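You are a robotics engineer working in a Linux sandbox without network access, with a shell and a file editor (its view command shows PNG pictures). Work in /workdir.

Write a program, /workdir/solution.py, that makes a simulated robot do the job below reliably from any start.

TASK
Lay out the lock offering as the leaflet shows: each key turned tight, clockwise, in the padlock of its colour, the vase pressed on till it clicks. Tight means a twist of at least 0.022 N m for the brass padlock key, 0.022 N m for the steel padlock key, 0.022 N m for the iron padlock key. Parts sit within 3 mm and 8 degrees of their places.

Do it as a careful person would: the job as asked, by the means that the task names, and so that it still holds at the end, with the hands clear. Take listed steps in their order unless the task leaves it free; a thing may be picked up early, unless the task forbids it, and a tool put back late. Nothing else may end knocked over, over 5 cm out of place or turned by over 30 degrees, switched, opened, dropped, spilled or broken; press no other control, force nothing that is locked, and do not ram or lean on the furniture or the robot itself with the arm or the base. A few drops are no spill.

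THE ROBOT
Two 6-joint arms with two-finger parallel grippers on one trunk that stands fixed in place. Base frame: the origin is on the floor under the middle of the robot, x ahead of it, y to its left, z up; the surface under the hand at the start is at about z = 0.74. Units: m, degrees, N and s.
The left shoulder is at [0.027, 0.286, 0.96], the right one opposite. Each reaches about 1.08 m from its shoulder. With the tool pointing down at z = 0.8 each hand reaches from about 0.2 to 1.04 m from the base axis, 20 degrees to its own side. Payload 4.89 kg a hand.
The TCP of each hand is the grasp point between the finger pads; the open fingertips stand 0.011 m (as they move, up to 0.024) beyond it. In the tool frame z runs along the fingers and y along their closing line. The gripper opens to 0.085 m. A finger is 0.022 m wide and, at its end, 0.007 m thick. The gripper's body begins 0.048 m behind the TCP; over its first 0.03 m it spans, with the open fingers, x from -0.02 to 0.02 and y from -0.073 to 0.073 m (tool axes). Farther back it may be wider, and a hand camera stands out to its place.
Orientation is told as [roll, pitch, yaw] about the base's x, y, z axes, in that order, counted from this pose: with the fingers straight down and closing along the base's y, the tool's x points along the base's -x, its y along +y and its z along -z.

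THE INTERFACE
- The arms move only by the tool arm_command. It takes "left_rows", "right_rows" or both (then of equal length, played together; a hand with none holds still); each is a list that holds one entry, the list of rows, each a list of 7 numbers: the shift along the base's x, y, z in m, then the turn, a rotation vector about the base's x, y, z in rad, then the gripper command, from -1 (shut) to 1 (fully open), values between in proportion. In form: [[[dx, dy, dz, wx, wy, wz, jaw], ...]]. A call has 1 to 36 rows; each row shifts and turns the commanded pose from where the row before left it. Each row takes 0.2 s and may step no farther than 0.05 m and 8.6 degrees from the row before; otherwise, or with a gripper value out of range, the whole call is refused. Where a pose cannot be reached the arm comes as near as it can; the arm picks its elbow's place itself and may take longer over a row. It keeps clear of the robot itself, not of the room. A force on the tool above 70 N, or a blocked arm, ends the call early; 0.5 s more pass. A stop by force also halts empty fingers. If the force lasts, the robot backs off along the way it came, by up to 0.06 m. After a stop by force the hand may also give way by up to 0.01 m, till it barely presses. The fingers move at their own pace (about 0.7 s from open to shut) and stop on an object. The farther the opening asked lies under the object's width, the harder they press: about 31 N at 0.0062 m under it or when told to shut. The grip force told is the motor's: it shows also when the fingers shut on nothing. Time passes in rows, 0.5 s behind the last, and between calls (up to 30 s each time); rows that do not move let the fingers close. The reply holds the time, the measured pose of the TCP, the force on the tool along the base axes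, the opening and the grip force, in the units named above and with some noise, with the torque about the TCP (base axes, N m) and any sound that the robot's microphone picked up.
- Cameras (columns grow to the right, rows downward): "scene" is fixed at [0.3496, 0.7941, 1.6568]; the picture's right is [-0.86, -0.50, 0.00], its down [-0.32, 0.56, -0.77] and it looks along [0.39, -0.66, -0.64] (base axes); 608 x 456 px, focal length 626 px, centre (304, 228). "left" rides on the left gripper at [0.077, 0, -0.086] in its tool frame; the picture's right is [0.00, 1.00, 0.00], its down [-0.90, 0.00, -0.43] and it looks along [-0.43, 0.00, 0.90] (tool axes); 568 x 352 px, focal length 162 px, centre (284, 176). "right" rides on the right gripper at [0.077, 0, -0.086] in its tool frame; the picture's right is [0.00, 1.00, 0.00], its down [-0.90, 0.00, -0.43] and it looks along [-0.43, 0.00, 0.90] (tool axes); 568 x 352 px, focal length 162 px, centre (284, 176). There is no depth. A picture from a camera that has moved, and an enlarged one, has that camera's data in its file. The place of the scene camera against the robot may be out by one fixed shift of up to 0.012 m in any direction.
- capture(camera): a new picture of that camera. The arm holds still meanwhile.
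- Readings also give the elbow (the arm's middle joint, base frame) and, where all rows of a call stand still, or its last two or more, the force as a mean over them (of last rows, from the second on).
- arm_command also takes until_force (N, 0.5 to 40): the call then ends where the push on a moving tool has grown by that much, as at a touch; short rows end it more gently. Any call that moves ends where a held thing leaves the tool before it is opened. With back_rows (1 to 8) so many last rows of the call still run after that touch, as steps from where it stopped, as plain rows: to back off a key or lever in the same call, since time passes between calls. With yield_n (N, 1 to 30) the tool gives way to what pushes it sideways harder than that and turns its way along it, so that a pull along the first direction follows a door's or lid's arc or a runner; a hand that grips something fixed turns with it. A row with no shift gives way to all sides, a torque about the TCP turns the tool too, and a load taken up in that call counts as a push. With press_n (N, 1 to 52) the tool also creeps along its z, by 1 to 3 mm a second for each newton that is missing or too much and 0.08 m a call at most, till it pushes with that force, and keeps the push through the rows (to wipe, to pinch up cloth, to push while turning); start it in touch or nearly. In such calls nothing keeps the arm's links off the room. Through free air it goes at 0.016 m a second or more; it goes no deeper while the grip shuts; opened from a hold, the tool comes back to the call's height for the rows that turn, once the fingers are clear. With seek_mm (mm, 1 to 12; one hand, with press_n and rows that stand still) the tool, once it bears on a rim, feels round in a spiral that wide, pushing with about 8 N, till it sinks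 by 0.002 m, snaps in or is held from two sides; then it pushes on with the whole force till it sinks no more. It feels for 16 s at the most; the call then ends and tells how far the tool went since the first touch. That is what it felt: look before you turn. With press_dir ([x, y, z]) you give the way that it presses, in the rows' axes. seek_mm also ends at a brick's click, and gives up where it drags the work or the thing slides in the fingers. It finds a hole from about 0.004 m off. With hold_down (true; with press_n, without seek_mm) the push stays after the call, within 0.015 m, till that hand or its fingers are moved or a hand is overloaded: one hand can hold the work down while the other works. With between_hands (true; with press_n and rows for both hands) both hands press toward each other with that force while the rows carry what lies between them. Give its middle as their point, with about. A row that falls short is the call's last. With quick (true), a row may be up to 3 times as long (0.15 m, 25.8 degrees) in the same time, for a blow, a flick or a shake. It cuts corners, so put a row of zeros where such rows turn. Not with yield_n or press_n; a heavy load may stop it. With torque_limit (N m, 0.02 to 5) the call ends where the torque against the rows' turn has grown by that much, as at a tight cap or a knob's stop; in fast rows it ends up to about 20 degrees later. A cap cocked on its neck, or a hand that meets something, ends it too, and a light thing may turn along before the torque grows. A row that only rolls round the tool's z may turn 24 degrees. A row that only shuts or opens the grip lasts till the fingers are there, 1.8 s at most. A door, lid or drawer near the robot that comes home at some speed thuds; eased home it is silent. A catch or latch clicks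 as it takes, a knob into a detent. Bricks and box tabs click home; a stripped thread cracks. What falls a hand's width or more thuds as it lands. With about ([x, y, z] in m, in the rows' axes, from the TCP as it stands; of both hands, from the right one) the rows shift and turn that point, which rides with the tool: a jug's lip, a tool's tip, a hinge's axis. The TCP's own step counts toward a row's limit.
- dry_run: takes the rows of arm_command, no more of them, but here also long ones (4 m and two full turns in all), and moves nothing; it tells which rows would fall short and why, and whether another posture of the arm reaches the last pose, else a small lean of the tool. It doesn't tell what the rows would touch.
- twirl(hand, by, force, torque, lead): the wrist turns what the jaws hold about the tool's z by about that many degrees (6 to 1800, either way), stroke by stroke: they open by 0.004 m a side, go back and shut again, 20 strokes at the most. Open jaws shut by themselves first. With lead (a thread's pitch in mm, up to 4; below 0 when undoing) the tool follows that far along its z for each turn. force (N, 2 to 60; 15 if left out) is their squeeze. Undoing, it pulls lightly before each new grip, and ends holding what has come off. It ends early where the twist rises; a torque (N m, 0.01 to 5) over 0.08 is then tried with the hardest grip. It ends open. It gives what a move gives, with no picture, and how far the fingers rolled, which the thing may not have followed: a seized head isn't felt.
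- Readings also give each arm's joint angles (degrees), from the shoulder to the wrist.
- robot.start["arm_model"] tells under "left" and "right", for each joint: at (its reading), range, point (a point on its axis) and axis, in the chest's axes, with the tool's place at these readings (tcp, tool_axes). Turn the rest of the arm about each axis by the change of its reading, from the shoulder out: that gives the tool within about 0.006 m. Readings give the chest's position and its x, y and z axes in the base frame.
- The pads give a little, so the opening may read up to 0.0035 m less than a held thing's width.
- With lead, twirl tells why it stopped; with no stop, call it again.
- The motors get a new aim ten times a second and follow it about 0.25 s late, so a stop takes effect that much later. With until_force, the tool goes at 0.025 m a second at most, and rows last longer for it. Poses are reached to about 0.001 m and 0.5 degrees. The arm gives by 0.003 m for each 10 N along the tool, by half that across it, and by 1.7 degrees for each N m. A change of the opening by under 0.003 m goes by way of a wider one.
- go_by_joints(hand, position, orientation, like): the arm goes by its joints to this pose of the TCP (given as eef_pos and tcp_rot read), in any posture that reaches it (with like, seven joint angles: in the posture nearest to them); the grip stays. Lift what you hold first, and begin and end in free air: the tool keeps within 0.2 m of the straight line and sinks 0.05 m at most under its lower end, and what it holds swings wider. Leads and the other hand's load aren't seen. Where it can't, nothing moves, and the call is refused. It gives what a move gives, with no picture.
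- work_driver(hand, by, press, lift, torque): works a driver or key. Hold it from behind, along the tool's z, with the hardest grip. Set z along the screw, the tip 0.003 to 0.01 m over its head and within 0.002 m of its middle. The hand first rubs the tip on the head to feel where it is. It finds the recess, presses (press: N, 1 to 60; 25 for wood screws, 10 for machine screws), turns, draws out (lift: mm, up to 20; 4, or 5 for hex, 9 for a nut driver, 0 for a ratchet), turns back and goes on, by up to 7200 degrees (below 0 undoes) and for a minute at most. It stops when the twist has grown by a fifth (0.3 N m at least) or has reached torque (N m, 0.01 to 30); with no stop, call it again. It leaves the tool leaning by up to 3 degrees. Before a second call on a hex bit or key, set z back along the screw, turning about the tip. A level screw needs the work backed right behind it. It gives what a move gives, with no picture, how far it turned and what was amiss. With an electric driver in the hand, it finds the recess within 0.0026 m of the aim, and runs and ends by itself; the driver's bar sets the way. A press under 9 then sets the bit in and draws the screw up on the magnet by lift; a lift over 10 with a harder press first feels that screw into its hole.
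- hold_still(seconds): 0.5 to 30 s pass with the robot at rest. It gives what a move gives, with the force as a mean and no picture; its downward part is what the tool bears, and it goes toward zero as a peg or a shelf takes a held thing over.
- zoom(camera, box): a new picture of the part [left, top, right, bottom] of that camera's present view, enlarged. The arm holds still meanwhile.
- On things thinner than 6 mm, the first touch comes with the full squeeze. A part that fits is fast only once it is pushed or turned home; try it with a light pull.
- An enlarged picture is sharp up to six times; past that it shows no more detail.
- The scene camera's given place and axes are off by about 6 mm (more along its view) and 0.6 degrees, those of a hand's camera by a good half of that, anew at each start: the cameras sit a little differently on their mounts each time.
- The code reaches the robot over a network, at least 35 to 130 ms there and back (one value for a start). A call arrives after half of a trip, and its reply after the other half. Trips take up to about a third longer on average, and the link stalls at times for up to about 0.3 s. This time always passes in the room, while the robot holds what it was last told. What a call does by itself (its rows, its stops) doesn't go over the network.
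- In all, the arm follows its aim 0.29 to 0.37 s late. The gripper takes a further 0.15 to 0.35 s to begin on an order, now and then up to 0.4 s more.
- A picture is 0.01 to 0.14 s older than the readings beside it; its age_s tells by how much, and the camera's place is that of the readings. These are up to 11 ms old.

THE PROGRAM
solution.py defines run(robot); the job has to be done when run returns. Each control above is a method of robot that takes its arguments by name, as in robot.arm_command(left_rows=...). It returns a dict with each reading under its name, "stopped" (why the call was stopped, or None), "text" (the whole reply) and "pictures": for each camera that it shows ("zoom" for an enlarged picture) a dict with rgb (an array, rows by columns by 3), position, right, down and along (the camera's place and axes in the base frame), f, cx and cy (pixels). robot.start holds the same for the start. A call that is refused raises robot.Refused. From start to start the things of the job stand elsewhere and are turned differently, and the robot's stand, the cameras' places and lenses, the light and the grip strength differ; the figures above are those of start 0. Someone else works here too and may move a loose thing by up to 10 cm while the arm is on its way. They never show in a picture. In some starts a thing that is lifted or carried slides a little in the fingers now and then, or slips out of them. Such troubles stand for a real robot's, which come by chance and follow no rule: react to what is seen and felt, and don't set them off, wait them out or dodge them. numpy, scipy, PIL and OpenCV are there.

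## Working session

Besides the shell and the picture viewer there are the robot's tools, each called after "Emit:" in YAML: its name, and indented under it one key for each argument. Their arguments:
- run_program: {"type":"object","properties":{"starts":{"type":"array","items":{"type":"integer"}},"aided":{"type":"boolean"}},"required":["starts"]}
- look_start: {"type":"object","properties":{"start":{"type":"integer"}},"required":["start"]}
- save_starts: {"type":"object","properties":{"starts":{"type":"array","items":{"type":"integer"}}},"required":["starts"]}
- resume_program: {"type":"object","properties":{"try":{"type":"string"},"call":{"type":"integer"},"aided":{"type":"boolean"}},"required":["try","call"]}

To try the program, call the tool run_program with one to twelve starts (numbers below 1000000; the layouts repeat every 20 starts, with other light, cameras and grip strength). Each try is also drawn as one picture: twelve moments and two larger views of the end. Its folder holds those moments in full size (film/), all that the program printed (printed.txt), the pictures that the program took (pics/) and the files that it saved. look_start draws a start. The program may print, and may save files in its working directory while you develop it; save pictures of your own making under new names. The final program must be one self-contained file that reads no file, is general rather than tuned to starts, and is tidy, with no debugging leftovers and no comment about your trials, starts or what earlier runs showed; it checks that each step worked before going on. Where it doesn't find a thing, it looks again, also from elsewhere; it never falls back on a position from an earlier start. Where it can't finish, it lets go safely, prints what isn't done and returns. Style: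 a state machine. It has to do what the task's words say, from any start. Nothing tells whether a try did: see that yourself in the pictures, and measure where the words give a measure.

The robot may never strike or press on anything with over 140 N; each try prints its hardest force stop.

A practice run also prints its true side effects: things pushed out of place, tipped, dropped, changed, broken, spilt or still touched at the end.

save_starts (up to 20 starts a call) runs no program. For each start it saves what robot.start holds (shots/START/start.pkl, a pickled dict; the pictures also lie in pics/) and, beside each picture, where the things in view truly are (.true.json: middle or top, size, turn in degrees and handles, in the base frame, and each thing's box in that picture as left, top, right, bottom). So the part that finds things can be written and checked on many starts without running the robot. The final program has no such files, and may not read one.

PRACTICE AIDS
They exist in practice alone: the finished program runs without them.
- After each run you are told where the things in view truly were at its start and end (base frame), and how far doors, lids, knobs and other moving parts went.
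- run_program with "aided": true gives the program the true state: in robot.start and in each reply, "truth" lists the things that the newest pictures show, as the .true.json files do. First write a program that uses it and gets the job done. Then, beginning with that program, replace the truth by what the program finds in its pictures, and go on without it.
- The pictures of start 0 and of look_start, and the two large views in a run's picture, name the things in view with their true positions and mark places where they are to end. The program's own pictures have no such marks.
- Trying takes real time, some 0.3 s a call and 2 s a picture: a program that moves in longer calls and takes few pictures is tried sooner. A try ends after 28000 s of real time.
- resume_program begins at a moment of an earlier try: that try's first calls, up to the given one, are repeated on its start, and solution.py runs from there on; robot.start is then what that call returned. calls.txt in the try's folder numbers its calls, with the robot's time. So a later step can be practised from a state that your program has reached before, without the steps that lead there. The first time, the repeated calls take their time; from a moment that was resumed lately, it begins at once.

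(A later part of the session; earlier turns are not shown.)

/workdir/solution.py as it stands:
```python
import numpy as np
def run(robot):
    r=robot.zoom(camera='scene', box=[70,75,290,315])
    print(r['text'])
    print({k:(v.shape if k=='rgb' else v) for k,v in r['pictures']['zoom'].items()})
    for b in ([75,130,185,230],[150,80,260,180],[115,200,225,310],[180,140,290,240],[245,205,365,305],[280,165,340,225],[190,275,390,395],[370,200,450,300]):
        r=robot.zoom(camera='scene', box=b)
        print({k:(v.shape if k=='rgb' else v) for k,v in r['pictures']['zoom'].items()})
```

View /workdir/v/sc0.png

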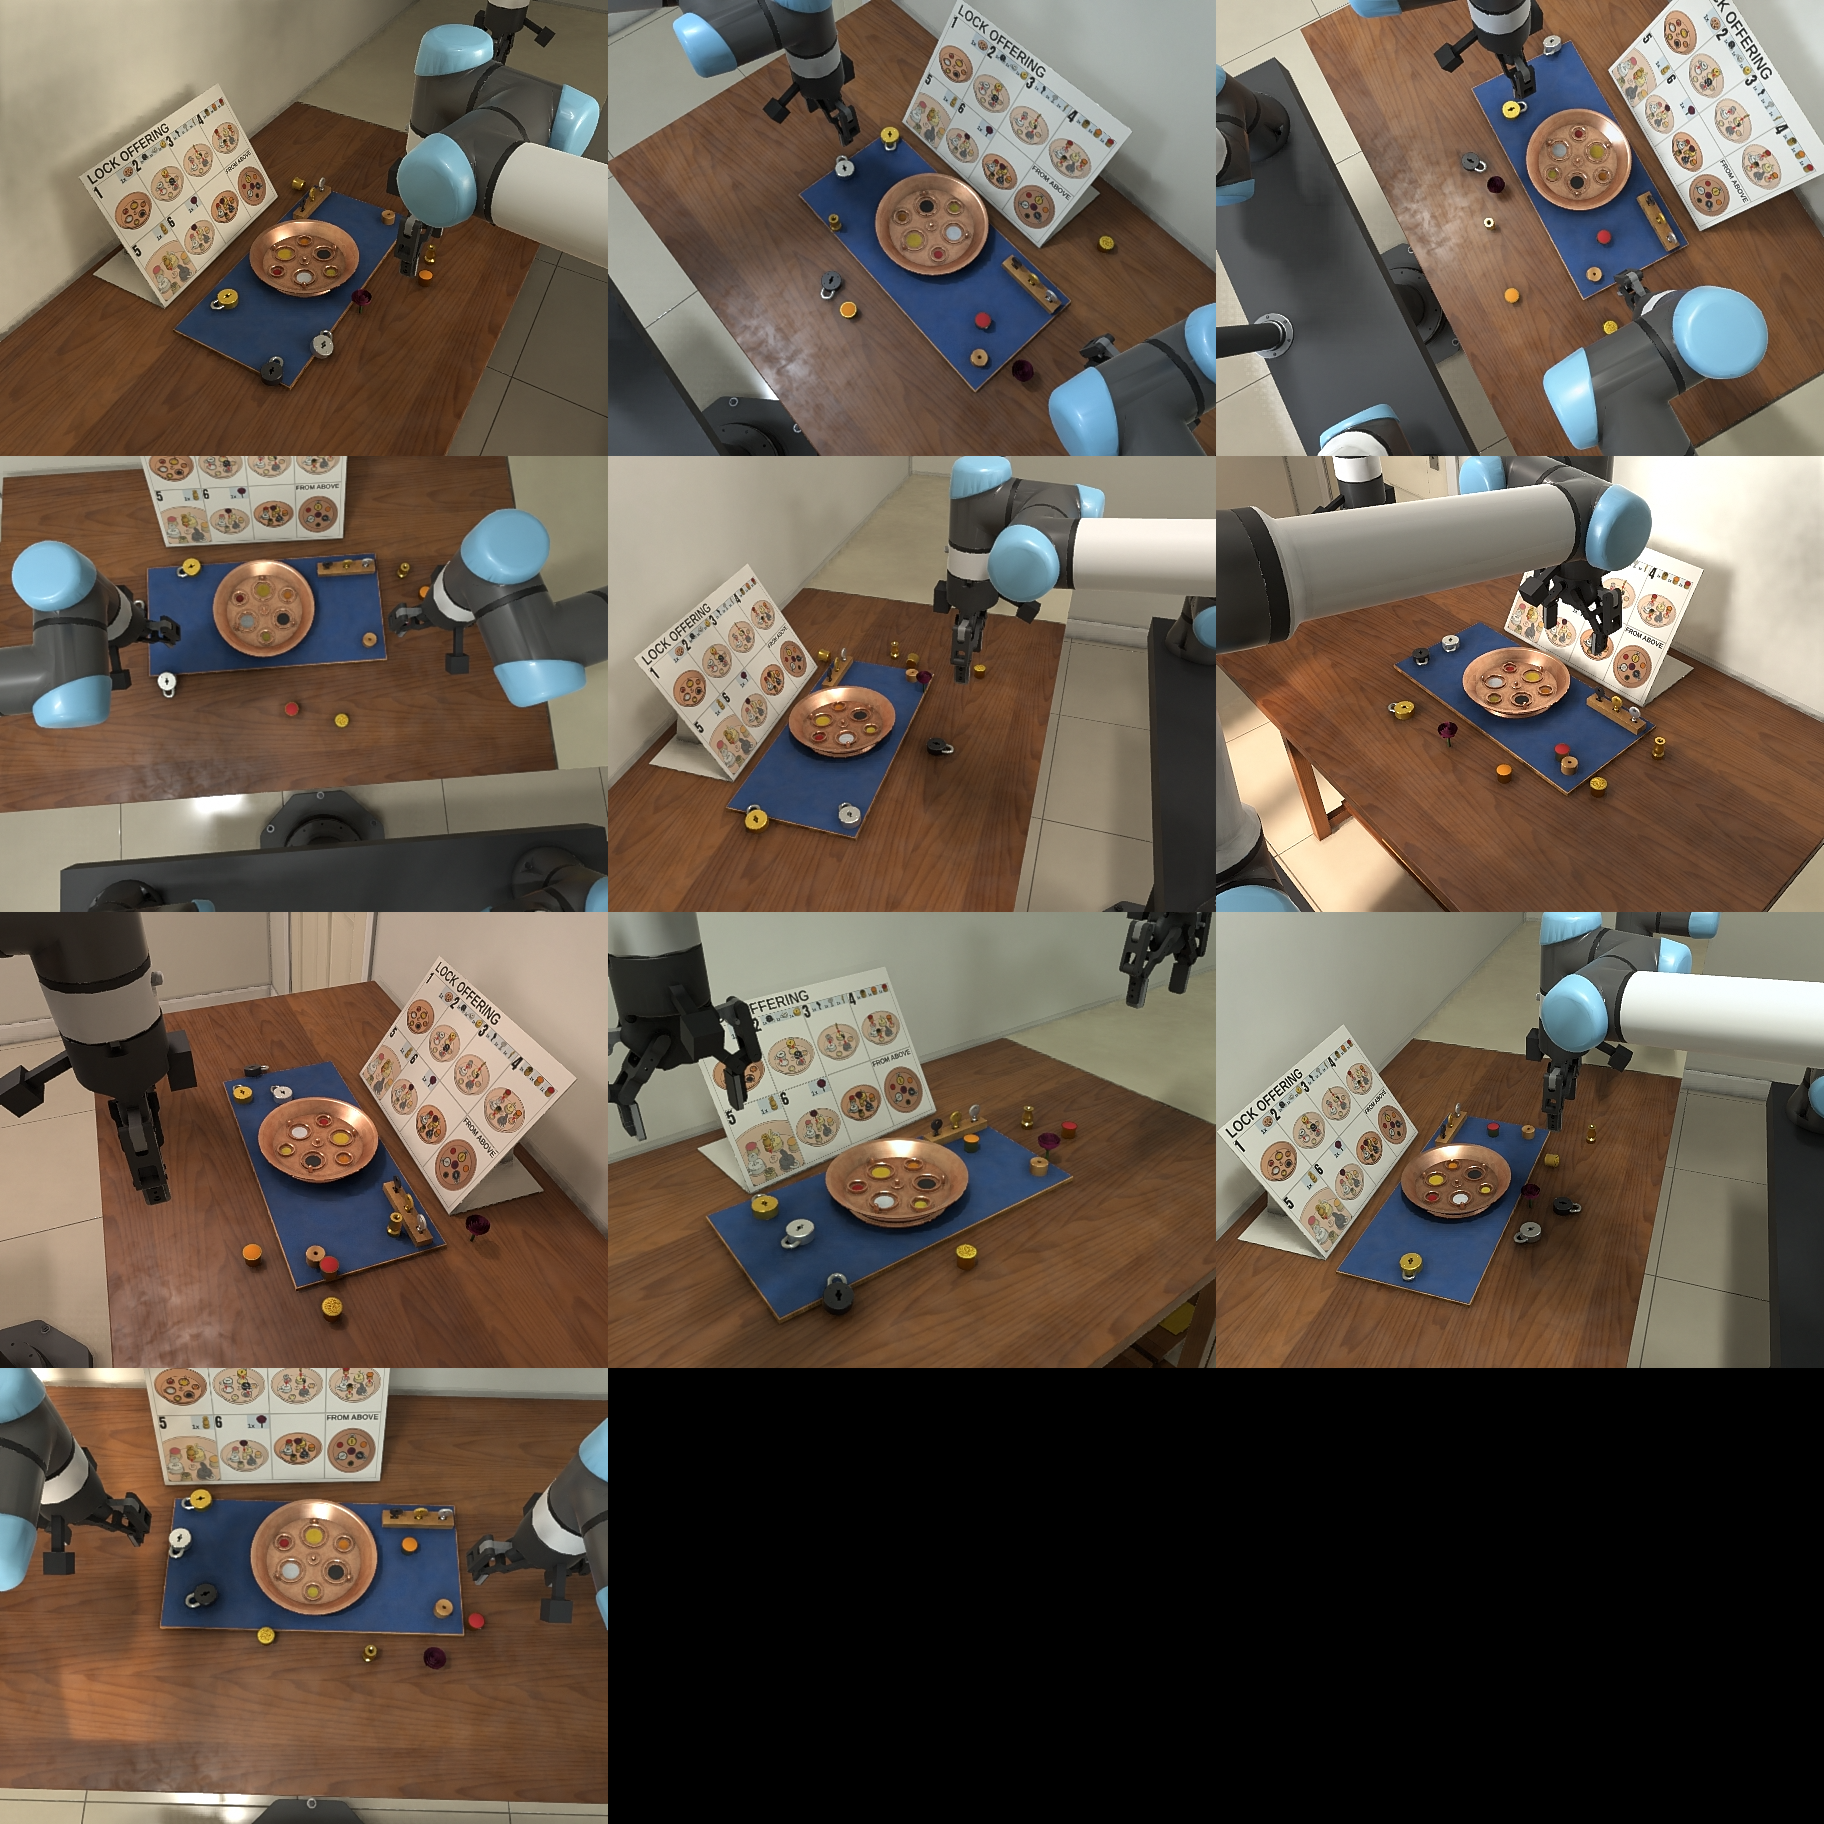

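View /workdir/v/sc1.png

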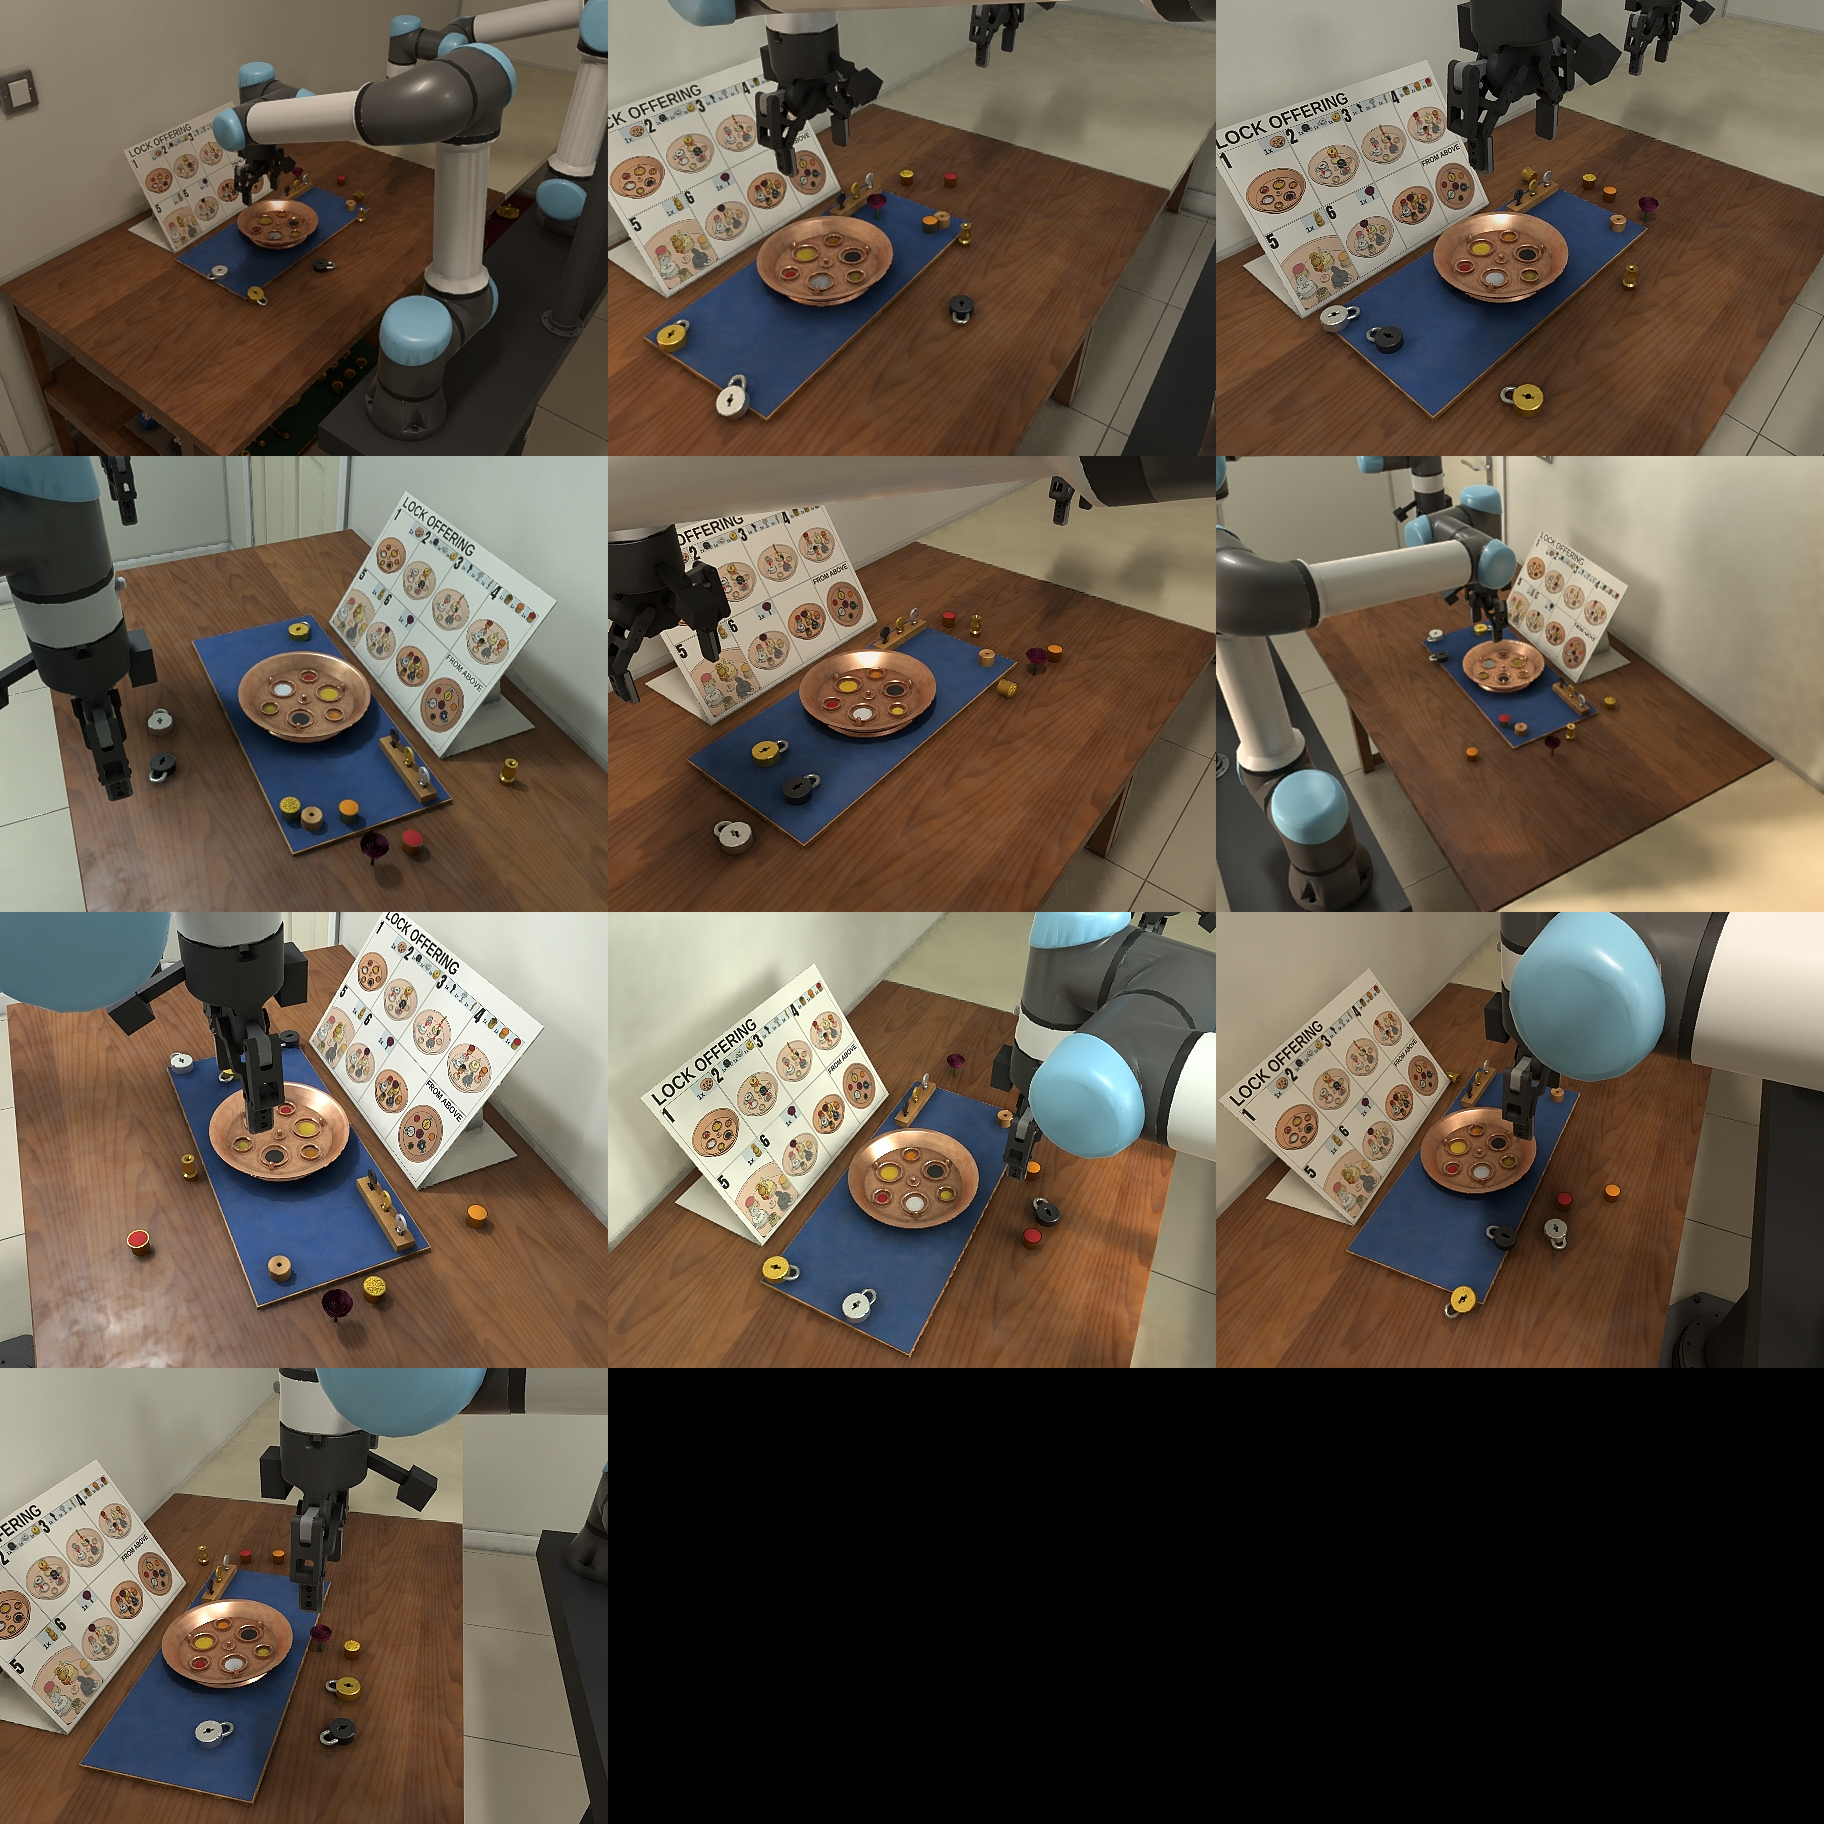

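```bash
cd /workdir; ls -R runs | head -60; python3 -c "
import json
for i in range(20):
    T={}
    for c in ('scene','left','right'):
        for t in json.load(open(f'shots/{i}/pics/000_{c}.true.json'))['things']: T[t['name']]=t
    print('--',i, len(T))
    print('; '.join(f\"{n.replace('padlock','p')} {t['centre']} y{t['yaw']:.0f}\"+(f\" TILT{t['tilt']}\" if t['tilt'] else '') for n,t in T.items()))
"
```

```text
runs:
002_start0

runs/002_start0:
calls.txt
film
film.png
pics
printed.txt
solution.py

runs/002_start0/film:
00_0s.png
01_0s.png
02_0s.png
03_0s.png
04_0s.png
05_0s.png
06_1s.png
07_1s.png
08_1s.png
09_1s.png
10_1s.png
11_1s.png

runs/002_start0/pics:
000_left.json
000_left.png
000_right.json
000_right.png
000_scene.json
000_scene.png
001_zoom.json
001_zoom.png
002_zoom.json
002_zoom.png
003_zoom.json
003_zoom.png
004_zoom.json
004_zoom.png
005_zoom.json
005_zoom.png
006_zoom.json
006_zoom.png
007_zoom.json
007_zoom.png
008_zoom.json
008_zoom.png
009_zoom.json
009_zoom.png
-- 0 12
copper lock dish [0.835, -0.035, 0.769] y-90; brass p [0.918, 0.134, 0.758] y70; steel p [0.701, 0.124, 0.757] y-80 TILT26; iron p [0.747, 0.222, 0.758] y-75; kumkum cup [0.995, -0.28, 0.754] y68 TILT85; turmeric cup [0.604, -0.13, 0.754] y-28; rice cup [0.709, -0.384, 0.754] y26; pink rose [0.681, 0.011, 0.766] y67; brass p key [0.927, -0.23, 0.775] y-90; steel p key [0.927, -0.275, 0.775] y-90; iron p key [0.927, -0.185, 0.775] y-90; brass bud vase [0.619, -0.196, 0.761] y20
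-- 1 14
copper lock dish [0.711, -0.014, 0.769] y90; brass p [0.787, 0.206, 0.758] y-129; steel p [0.668, 0.22, 0.758] y67; iron p [0.481, 0.026, 0.749] y-148; kumkum cup [0.652, -0.222, 0.763] y-99; turmeric cup [0.477, -0.039, 0.754] y177; rice cup [0.952, -0.27, 0.754] y141; pink rose [0.637, -0.335, 0.766] y-168; brass p key [0.777, -0.23, 0.775] y-90; steel p key [0.777, -0.275, 0.775] y-90; iron p key [0.777, -0.185, 0.775] y-90; brass bud vase [0.568, 0.12, 0.769] y80; blue felt board [0.685, -0.035, 0.754] y-90; lock offering leaflet [0.944, 0.025, 0.873] y-89
-- 2 13
copper lock dish [0.64, 0.026, 0.769] y-91; brass p [0.58, 0.201, 0.758] y-6; steel p [0.724, 0.293, 0.759] y-139 TILT26; iron p [0.441, 0.136, 0.749] y-56; kumkum cup [0.606, -0.146, 0.763] y-18; turmeric cup [0.376, -0.16, 0.754] y-155; rice cup [0.524, -0.316, 0.754] y-95; pink rose [0.458, 0.061, 0.766] y17; brass p key [0.728, -0.171, 0.775] y-91; steel p key [0.727, -0.216, 0.775] y-91; iron p key [0.729, -0.126, 0.775] y-91; brass bud vase [0.406, -0.003, 0.761] y-90; blue felt board [0.64, 0.026, 0.754] y-91
-- 3 13
copper lock dish [0.685, 0.115, 0.769] y-90; brass p [0.8, 0.286, 0.758] y110; steel p [0.531, 0.342, 0.751] y179 TILT17; iron p [0.709, 0.407, 0.749] y-8; kumkum cup [0.456, 0.069, 0.754] y-177; turmeric cup [0.703, -0.257, 0.754] y93; rice cup [0.423, -0.038, 0.754] y147; pink rose [0.626, -0.185, 0.766] y-60; brass p key [0.777, -0.08, 0.775] y-90; steel p key [0.777, -0.125, 0.775] y-90; iron p key [0.777, -0.035, 0.775] y-90; brass bud vase [0.76, -0.212, 0.761] y65; blue felt board [0.685, 0.115, 0.754] y-90
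-- 4 12
copper lock dish [0.8, 0.069, 0.769] y-90; brass p [0.861, 0.35, 0.755] y-48 TILT15; steel p [0.702, 0.297, 0.758] y-50; iron p [0.586, 0.062, 0.749] y176; kumkum cup [0.955, -0.194, 0.754] y112 TILT85; turmeric cup [0.734, -0.234, 0.754] y-6 TILT85; rice cup [0.563, -0.234, 0.754] y150; pink rose [0.672, -0.117, 0.775] y88; brass p key [0.891, -0.126, 0.775] y-90; steel p key [0.891, -0.171, 0.775] y-90; iron p key [0.891, -0.081, 0.775] y-90; brass bud vase [0.787, -0.256, 0.761] y131
-- 5 13
copper lock dish [0.74, -0.078, 0.769] y-90; brass p [0.53, 0.05, 0.749] y115; steel p [0.743, 0.151, 0.758] y-131; iron p [0.663, 0.156, 0.758] y-121; kumkum cup [0.668, -0.28, 0.763] y-175; turmeric cup [0.56, -0.238, 0.754] y-164; rice cup [0.658, -0.379, 0.754] y-152; pink rose [0.54, -0.101, 0.766] y153; brass p key [0.833, -0.272, 0.775] y-90; steel p key [0.834, -0.317, 0.775] y-90; iron p key [0.833, -0.227, 0.775] y-90; brass bud vase [0.809, -0.397, 0.761] y-8; blue felt board [0.74, -0.078, 0.754] y-90
-- 6 12
copper lock dish [0.835, -0.035, 0.769] y-90; brass p [0.733, 0.172, 0.758] y99; steel p [0.813, 0.146, 0.758] y110; iron p [0.788, 0.247, 0.754] y7 TILT20; kumkum cup [0.762, -0.295, 0.763] y-157; turmeric cup [0.656, -0.23, 0.754] y-153; rice cup [0.744, -0.357, 0.754] y-141; pink rose [1.011, -0.307, 0.766] y-23; brass p key [0.927, -0.23, 0.775] y-90; steel p key [0.927, -0.275, 0.775] y-90; iron p key [0.927, -0.185, 0.775] y-90; brass bud vase [0.891, -0.256, 0.769] y101
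-- 7 12
copper lock dish [0.78, 0.126, 0.769] y-92; brass p [0.877, 0.313, 0.758] y-7; steel p [0.778, 0.309, 0.758] y116; iron p [0.647, 0.32, 0.756] y-30 TILT16; kumkum cup [0.744, -0.247, 0.754] y-75; turmeric cup [0.81, -0.06, 0.763] y15; rice cup [0.597, 0.141, 0.754] y-45; pink rose [0.699, -0.136, 0.775] y164; brass p key [0.866, -0.072, 0.775] y-92; steel p key [0.865, -0.117, 0.775] y-92; iron p key [0.867, -0.027, 0.775] y-92; brass bud vase [0.817, -0.212, 0.761] y47
-- 8 13
copper lock dish [0.785, 0.015, 0.769] y-90; brass p [0.783, 0.247, 0.758] y107; steel p [0.61, 0.096, 0.749] y56; iron p [0.554, -0.004, 0.749] y-176; kumkum cup [0.779, -0.197, 0.763] y19; turmeric cup [0.661, -0.302, 0.754] y59; rice cup [0.621, -0.137, 0.754] y-90 TILT85; pink rose [0.628, 0.01, 0.766] y119; brass p key [0.877, -0.18, 0.775] y-90; steel p key [0.877, -0.225, 0.775] y-90; iron p key [0.877, -0.135, 0.775] y-90; brass bud vase [0.557, -0.25, 0.761] y85; blue felt board [0.785, 0.015, 0.754] y-90
-- 9 13
copper lock dish [0.635, 0.015, 0.769] y-90; brass p [0.753, 0.241, 0.758] y105; steel p [0.662, 0.264, 0.758] y166; iron p [0.56, 0.215, 0.758] y116; kumkum cup [0.528, -0.273, 0.754] y3; turmeric cup [0.668, -0.16, 0.763] y-14; rice cup [0.491, 0.095, 0.754] y179; pink rose [0.453, -0.191, 0.766] y13; brass p key [0.727, -0.18, 0.775] y-90; steel p key [0.727, -0.225, 0.775] y-90; iron p key [0.727, -0.135, 0.775] y-90; brass bud vase [0.465, -0.085, 0.761] y-108; blue felt board [0.635, 0.015, 0.754] y-90
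-- 10 14
copper lock dish [0.685, 0.065, 0.769] y-90; brass p [0.533, 0.314, 0.751] y-178 TILT18; steel p [0.671, 0.319, 0.758] y81; iron p [0.487, 0.108, 0.749] y-139; kumkum cup [0.717, -0.28, 0.754] y-108; turmeric cup [0.617, -0.234, 0.754] y-1 TILT85; rice cup [0.929, -0.232, 0.754] y-72; pink rose [0.828, -0.196, 0.766] y-159; brass p key [0.777, -0.13, 0.775] y-90; steel p key [0.777, -0.175, 0.775] y-90; iron p key [0.777, -0.085, 0.775] y-90; brass bud vase [0.543, -0.139, 0.761] y0; blue felt board [0.685, 0.065, 0.754] y-90; lock offering leaflet [0.943, 0.107, 0.873] y-88
-- 11 13
copper lock dish [0.691, 0.118, 0.769] y-90; brass p [0.775, 0.36, 0.758] y-66; steel p [0.616, 0.388, 0.759] y-59 TILT22; iron p [0.455, 0.07, 0.749] y118; kumkum cup [0.675, -0.258, 0.754] y-175; turmeric cup [0.614, -0.085, 0.763] y22; rice cup [0.756, -0.213, 0.754] y-120; pink rose [0.716, -0.057, 0.775] y100; brass p key [0.783, -0.077, 0.775] y-90; steel p key [0.784, -0.122, 0.775] y-90; iron p key [0.783, -0.032, 0.775] y-90; brass bud vase [0.545, -0.096, 0.761] y-167; blue felt board [0.691, 0.117, 0.754] y-90
-- 12 13
copper lock dish [0.685, 0.065, 0.769] y-90; brass p [0.49, 0.239, 0.749] y22; steel p [0.786, 0.314, 0.758] y-109; iron p [0.703, 0.298, 0.758] y17; kumkum cup [0.844, -0.197, 0.754] y-116 TILT85; turmeric cup [0.671, -0.248, 0.754] y93; rice cup [0.731, -0.26, 0.754] y-10; pink rose [0.574, -0.228, 0.766] y32; brass p key [0.777, -0.13, 0.775] y-90; steel p key [0.777, -0.175, 0.775] y-90; iron p key [0.777, -0.085, 0.775] y-90; brass bud vase [0.501, -0.049, 0.761] y141; blue felt board [0.685, 0.065, 0.754] y-90
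-- 13 13
copper lock dish [0.835, 0.065, 0.769] y-90; brass p [0.915, 0.277, 0.758] y41; steel p [0.597, 0.128, 0.749] y79; iron p [0.573, 0.017, 0.749] y-124; kumkum cup [0.865, -0.253, 0.754] y26; turmeric cup [0.803, -0.178, 0.763] y25; rice cup [0.727, -0.142, 0.763] y-9; pink rose [0.802, -0.257, 0.766] y-151; brass p key [0.927, -0.13, 0.775] y-90; steel p key [0.927, -0.175, 0.775] y-90; iron p key [0.927, -0.085, 0.775] y-90; brass bud vase [1.066, -0.2, 0.761] y96; blue felt board [0.835, 0.065, 0.754] y-90
-- 14 13
copper lock dish [0.735, 0.065, 0.769] y-90; brass p [0.768, 0.248, 0.758] y-99; steel p [0.693, 0.382, 0.749] y2; iron p [0.675, 0.27, 0.758] y-91; kumkum cup [0.794, -0.248, 0.754] y-77; turmeric cup [0.562, -0.266, 0.754] y-71; rice cup [0.574, -0.114, 0.754] y-92 TILT85; pink rose [0.565, -0.197, 0.766] y-169; brass p key [0.827, -0.13, 0.775] y-90; steel p key [0.827, -0.175, 0.775] y-90; iron p key [0.827, -0.085, 0.775] y-90; brass bud vase [0.729, -0.249, 0.761] y166; blue felt board [0.735, 0.065, 0.754] y-90
-- 15 14
copper lock dish [0.685, 0.015, 0.769] y-90; brass p [0.742, 0.234, 0.758] y-8; steel p [0.594, 0.274, 0.758] y-149; iron p [0.559, 0.172, 0.758] y166; kumkum cup [0.579, -0.172, 0.763] y129; turmeric cup [0.457, -0.227, 0.754] y163; rice cup [0.855, -0.247, 0.754] y9; pink rose [0.626, -0.319, 0.766] y-99; brass p key [0.777, -0.18, 0.775] y-90; steel p key [0.777, -0.225, 0.775] y-90; iron p key [0.777, -0.135, 0.775] y-90; brass bud vase [0.698, -0.291, 0.761] y24; blue felt board [0.685, 0.015, 0.754] y-90; lock offering leaflet [0.934, 0.089, 0.873] y-90
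-- 16 13
copper lock dish [0.685, -0.035, 0.769] y-90; brass p [0.658, 0.163, 0.758] y-139; steel p [0.581, 0.23, 0.758] y100; iron p [0.79, 0.222, 0.758] y-171; kumkum cup [0.432, -0.153, 0.754] y-89; turmeric cup [0.901, -0.284, 0.754] y-103; rice cup [0.706, -0.34, 0.754] y69; pink rose [0.644, -0.356, 0.766] y-40; brass p key [0.777, -0.23, 0.775] y-90; steel p key [0.777, -0.275, 0.775] y-90; iron p key [0.777, -0.185, 0.775] y-90; brass bud vase [0.531, -0.045, 0.761] y-59; blue felt board [0.685, -0.035, 0.754] y-90
-- 17 13
copper lock dish [0.789, 0.06, 0.769] y-91; brass p [0.897, 0.302, 0.758] y-167; steel p [0.761, 0.296, 0.758] y-105; iron p [0.566, 0.004, 0.749] y-46; kumkum cup [0.568, 0.072, 0.754] y-83; turmeric cup [0.613, -0.069, 0.754] y-76; rice cup [0.664, -0.198, 0.763] y51; pink rose [0.848, -0.268, 0.766] y111; brass p key [0.879, -0.136, 0.775] y-91; steel p key [0.878, -0.181, 0.775] y-91; iron p key [0.879, -0.091, 0.775] y-91; brass bud vase [0.686, -0.265, 0.761] y-35; blue felt board [0.789, 0.06, 0.754] y-91
-- 18 13
copper lock dish [0.685, 0.065, 0.769] y-90; brass p [0.589, 0.349, 0.752] y57 TILT26; steel p [0.486, 0.174, 0.749] y122; iron p [0.576, 0.215, 0.758] y-10; kumkum cup [0.496, 0.104, 0.754] y-3; turmeric cup [0.418, 0.053, 0.754] y-144; rice cup [0.685, -0.103, 0.763] y178; pink rose [0.641, -0.241, 0.766] y-4; brass p key [0.777, -0.13, 0.775] y-90; steel p key [0.777, -0.175, 0.775] y-90; iron p key [0.777, -0.085, 0.775] y-90; brass bud vase [0.858, -0.144, 0.751] y76 TILT91; blue felt board [0.685, 0.065, 0.754] y-90
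-- 19 12
copper lock dish [0.735, -0.035, 0.769] y-90; brass p [0.527, -0.001, 0.749] y-4; steel p [0.692, 0.142, 0.758] y-141; iron p [0.517, 0.095, 0.749] y44; kumkum cup [0.812, -0.353, 0.754] y-15; turmeric cup [0.739, -0.367, 0.754] y-7; rice cup [0.526, -0.092, 0.754] y-86; pink rose [0.582, -0.09, 0.766] y105; brass p key [0.827, -0.23, 0.775] y-90; steel p key [0.827, -0.275, 0.775] y-90; iron p key [0.827, -0.185, 0.775] y-90; brass bud vase [0.902, -0.323, 0.761] y118
```

```bash
cd /workdir; python3 -c "
import cv2, numpy as np, glob
f=sorted(glob.glob('runs/002_start0/pics/*zoom*.png'));print(f)
ims=[cv2.imread(x) for x in f]
cv2.imwrite('v/a.png', np.vstack([np.hstack(ims[r*3:r*3+3]) for r in range(3)]))
"
```

```text
['runs/002_start0/pics/001_zoom.png', 'runs/002_start0/pics/002_zoom.png', 'runs/002_start0/pics/003_zoom.png', 'runs/002_start0/pics/004_zoom.png', 'runs/002_start0/pics/005_zoom.png', 'runs/002_start0/pics/006_zoom.png', 'runs/002_start0/pics/007_zoom.png', 'runs/002_start0/pics/008_zoom.png', 'runs/002_start0/pics/009_zoom.png']
```

View /workdir/v/a.png

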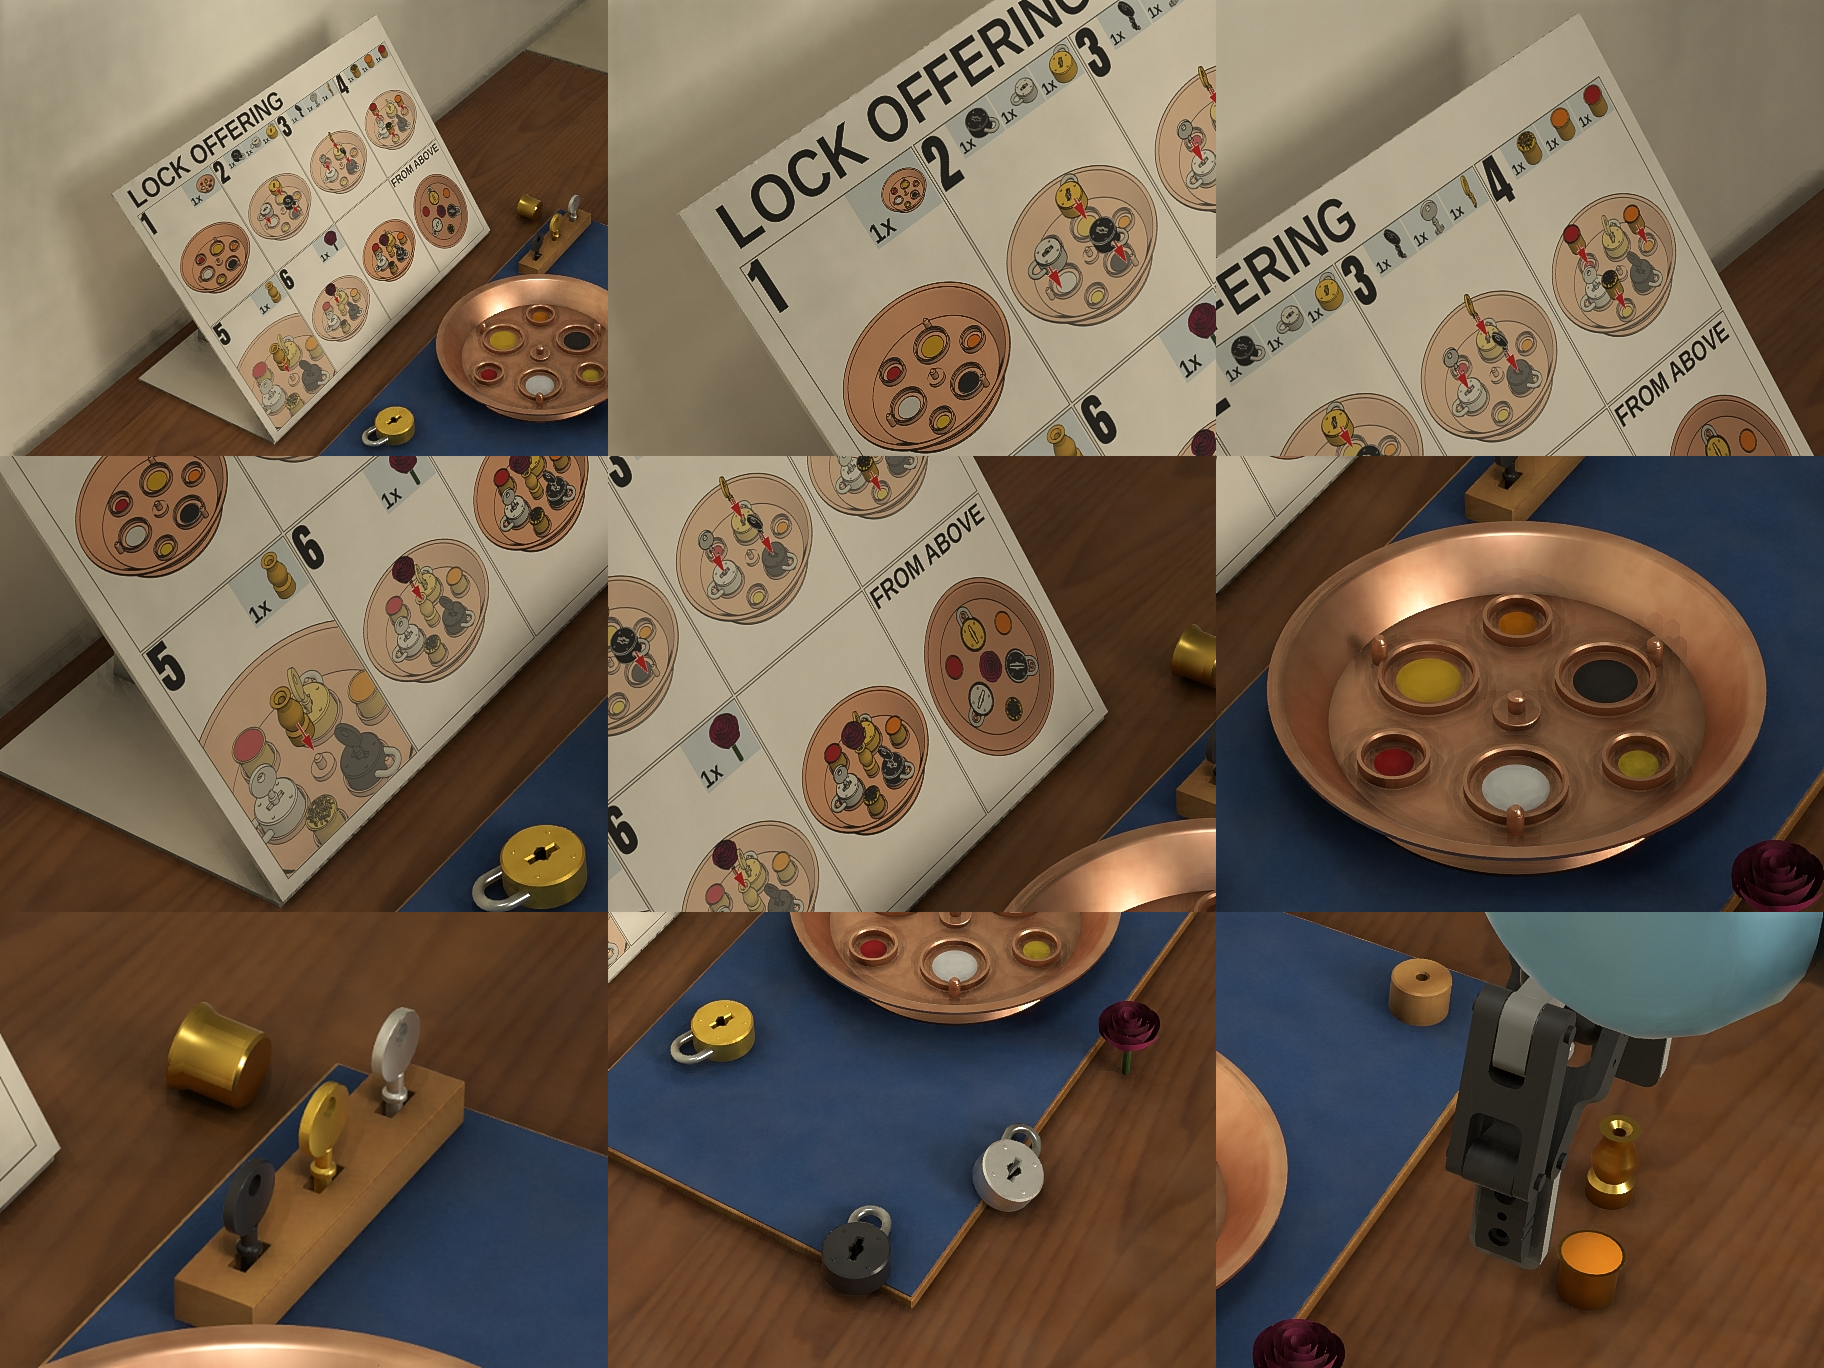

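```bash
cd /workdir; mkdir -p dev; cat > dev/base0.py <<'E'
import numpy as np, pickle, time, os
from scipy.spatial.transform import Rotation as Rot
R0=np.diag([-1.,1,-1])
def rpy2R(r): return Rot.from_euler('xyz',r,degrees=True).as_matrix()@R0
def Rz(a): return Rot.from_euler('z',a,degrees=True).as_matrix()
class B:
    def __init__(s,robot):
        s.r=robot; s.last=robot.start; s.jaw={'left':1.,'right':1.}; s.truth={}
        s.note(robot.start); s.log=[]
    def note(s,r):
        if 'left_eef_pos' in r: s.last=r
        tr=r.get('truth')
        if tr:
            if isinstance(tr,dict): tr=tr.get('things',tr)
            for t in tr: s.truth[t['name']]=t
        return r
    def pose(s,h): return np.array(s.last[h+'_eef_pos']), rpy2R(s.last[h+'_tcp_rot'])
    def move(s,h,p=None,R=None,jaw=None,step=0.04,astep=8.,hold=0,**kw):
        p0,Ra=s.pose(h)
        p=p0 if p is None else np.array(p,float); R=Ra if R is None else R
        if jaw is not None: s.jaw[h]=jaw
        w=Rot.from_matrix(R@Ra.T).as_rotvec(); d=p-p0
        n=max(1,int(np.ceil(max(np.linalg.norm(d)/step,np.degrees(np.linalg.norm(w))/astep))))
        rows=[[*(d/n),*(w/n),s.jaw[h]]]*n+[[0]*6+[s.jaw[h]]]*hold
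        while rows:
            r=s.note(s.r.arm_command(**{h+'_rows':[[list(map(float,x)) for x in rows[:36]]]},**kw)); rows=rows[36:]
            if r['stopped']: break
        return r
    def show(s,h,tag=''):
        r=s.last
        print(tag,'t',r['t'],r[h+'_eef_pos'],r[h+'_tcp_rot'],'F',r[h+'_contact_force'],'T',r[h+'_torque'],'w',r[h+'_grip_width'],r[h+'_gripper_force'],r['stopped'])
    def cam(s,h):
        p,R=s.pose(h); f=s.r.start['pictures'][h]['f'] if h in s.r.start.get('pictures',{}) else 162.2
        a=np.array([-.4303,0,.9027]); d=np.array([-.9027,0,-.4303])
        return p+R@[.077,0,-.086], np.array([R[:,1],R@d,R@a]), f
    def zoom(s,h,P,size):
        c,M,f=s.cam(h); q=M@(np.array(P)-c); u=284+f*q[0]/q[2]; v=176+f*q[1]/q[2]; e=f*size/q[2]/2
        box=[int(max(0,u-e)),int(max(0,v-e)),int(min(568,u+e)),int(min(352,v+e))]
        r=s.note(s.r.zoom(camera=h,box=box)); s.log.append((h,s.pose(h),r['pictures']['zoom'])); return r
E
cat dev/base0.py - > solution.py <<'E'
def run(robot):
    b=B(robot); print(type(robot.start['truth']), os.getcwd(), robot.start.keys())
    h='left'
    t=time.time()
    r=b.move(h,[0.80,0.10,1.02],rpy2R([0,-15,0])); print(r['text'],r.keys(),r['pictures'].keys(),time.time()-t)
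    r=b.note(robot.capture(camera=h)); print(r['text'],r.keys(),time.time()-t); print(r['truth'])
    b.move(h,[0.83,0.0,0.90],rpy2R([0,0,0])); b.show(h)
    for i in range(3):
        b.move(h,None,None); b.show(h)
    b.move(h,[0.90,-0.035,0.88],rpy2R([0,0,0])); b.show(h)
    b.zoom(h,[0.835,-0.035,0.76],0.24)
    for dx,dy in ((.048,0),(-.024,.042),(-.024,-.042),(0,0)):
        b.zoom(h,[0.835+dx,-0.035+dy,0.76],0.08)
    b.move(h,[0.86,0.05,1.0],rpy2R([0,-20,0])); b.show(h)
    r=b.note(robot.capture(camera=h))
    for box in ([164,20,284,140],[284,20,404,140],[164,120,284,240],[284,120,404,240]):
        robot.zoom(camera=h,box=box)
E
```

```text
(no output)
```

Emit:
run_program:
  starts: [0]
  aided: true

```text
start 0: the program ran to its end; ended at 12 s after 18 calls; force stops 0; side effects: none; picture: runs/003_start0/film.png
truly, at the start (base frame, m): copper lock dish middle [0.835, -0.035, 0.769], turned -90.0 degrees; brass padlock middle [0.918, 0.134, 0.758], turned 70.0 degrees; steel padlock middle [0.701, 0.124, 0.757], turned -80.0 degrees; iron padlock middle [0.747, 0.222, 0.758], turned -75.0 degrees; kumkum cup middle [0.995, -0.28, 0.754], turned 68.0 degrees; turmeric cup middle [0.604, -0.13, 0.754], turned -28.0 degrees; rice cup middle [0.709, -0.384, 0.754], turned 26.0 degrees; pink rose middle [0.681, 0.011, 0.766], turned 67.0 degrees; brass padlock key middle [0.927, -0.23, 0.775], turned -90.0 degrees; steel padlock key middle [0.927, -0.275, 0.775], turned -90.0 degrees; iron padlock key middle [0.927, -0.185, 0.775], turned -90.0 degrees; brass bud vase middle [0.619, -0.196, 0.761], turned 20.0 degrees
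truly, at the end (base frame, m): copper lock dish middle [0.835, -0.035, 0.769], turned -90.0 degrees; brass padlock middle [0.918, 0.134, 0.758], turned 70.0 degrees; steel padlock middle [0.701, 0.124, 0.757], turned -80.0 degrees; iron padlock middle [0.747, 0.222, 0.758], turned -75.0 degrees; kumkum cup middle [0.995, -0.28, 0.754], turned 68.0 degrees; turmeric cup middle [0.604, -0.13, 0.754], turned -28.0 degrees; rice cup middle [0.709, -0.384, 0.754], turned 26.0 degrees; pink rose middle [0.681, 0.011, 0.766], turned 67.0 degrees; brass padlock key middle [0.927, -0.23, 0.775], turned -90.0 degrees; steel padlock key middle [0.927, -0.275, 0.775], turned -90.0 degrees; iron padlock key middle [0.927, -0.185, 0.775], turned -90.0 degrees; brass bud vase middle [0.619, -0.196, 0.761], turned 20.0 degrees; blue felt board middle [0.835, -0.035, 0.754], turned -90.0 degrees; lock offering leaflet middle [1.113, -0.012, 0.873], turned -90.0 degrees
18, 0.134, 0.758], 'size': [0.06, 0.04, 0.018], 'yaw': 70.0, 'tilt': 0, 'foot_top_z': [0.749, 0.767]}, {'name': 'steel padlock', 'centre': [0.701, 0.124, 0.757], 'size': [0.06, 0.04, 0.018], 'yaw': -80.0, 'tilt': 26, 'foot_top_z': [0.738, 0.776]}, {'name': 'iron padlock', 'centre': [0.747, 0.222, 0.758], 'size': [0.06, 0.04, 0.018], 'yaw': -75.0, 'tilt': 0, 'foot_top_z': [0.749, 0.767]}, {'name': 'kumkum cup', 'centre': [0.995, -0.28, 0.754], 'size': [0.03, 0.03, 0.027], 'yaw': 68.0, 'tilt': 85, 'foot_top_z': [0.735, 0.773]}, {'name': 'turmeric cup', 'centre': [0.604, -0.13, 0.754], 'size': [0.03, 0.03, 0.027], 'yaw': -28.0, 'tilt': 0, 'foot_top_z': [0.74, 0.767]}, {'name': 'rice cup', 'centre': [0.709, -0.384, 0.754], 'size': [0.03, 0.03, 0.027], 'yaw': 26.0, 'tilt': 0, 'foot_top_z': [0.74, 0.767]}, {'name': 'pink rose',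 'centre': [0.681, 0.011, 0.766], 'size': [0.037, 0.037, 0.053], 'yaw': 67.0, 'tilt': 0, 'foot_top_z': [0.74, 0.793]}, {'name': 'brass padlock key', 'centre': [0.927, -0.23, 0.775], 'size': [0.025, 0.008, 0.046], 'yaw': -90.0, 'tilt': 0, 'foot_top_z': [0.752, 0.798]}, {'name': 'steel padlock key', 'centre': [0.927, -0.275, 0.775], 'size': [0.025, 0.008, 0.046], 'yaw': -90.0, 'tilt': 0, 'foot_top_z': [0.752, 0.798]}, {'name': 'iron padlock key', 'centre': [0.927, -0.185, 0.775], 'size': [0.025, 0.008, 0.046], 'yaw': -90.0, 'tilt': 0, 'foot_top_z': [0.752, 0.798]}, {'name': 'brass bud vase', 'centre': [0.619, -0.196, 0.761], 'size': [0.022, 0.022, 0.041], 'yaw': 20.0, 'tilt': 0, 'foot_top_z': [0.74, 0.781]}, {'name': 'blue felt board', 'centre': [0.835, -0.035, 0.754], 'size': [0.54, 0.26, 0.029], 'yaw': -90.0, 'tilt': 0, 'foot_top_z': [0.74, 0.769]}, {'name': 'lock offering leaflet', 'centre': [1.113, -0.012, 0.873], 'size': [0.42, 0.193, 0.265], 'yaw': -90.0, 'tilt': 0, 'foot_top_z': [0.74, 1.005]}]
 t 4.7 [0.8308, -0.0017, 0.9018] [0.1, -0.3, 0.1] F [0.1, -0.5, -0.2] T [0.01, -0.03, -0.01] w 0.0851 0.0 None
 t 6.5 [0.83, -0.0021, 0.9008] [0.1, -0.4, 0.1] F [0.1, -0.2, -1.1] T [-0.02, 0.0, 0.0] w 0.0851 0.1 None
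 t 7.4 [0.83, -0.002, 0.9008] [0.1, -0.3, 0.1] F [-0.3, -0.1, 0.6] T [0.01, -0.01, 0.01] w 0.0851 0.1 None
 t 8.2 [0.83, -0.002, 0.9007] [0.1, -0.3, 0.0] F [-1.0, 0.5, 0.8] T [0.03, 0.02, -0.01] w 0.0851 0.1 None
 t 9.3 [0.8583, -0.0152, 0.8915] [0.1, -0.4, 0.1] F [-0.2, -0.5, -0.9] T [0.0, 0.02, -0.01] w 0.0851 0.0 None
 t 11.3 [0.8603, 0.0522, 1.0004] [-0.1, -19.7, -0.4] F [0.6, -0.2, 0.7] T [0.01, 0.01, -0.01] w 0.0851 0.1 None
```

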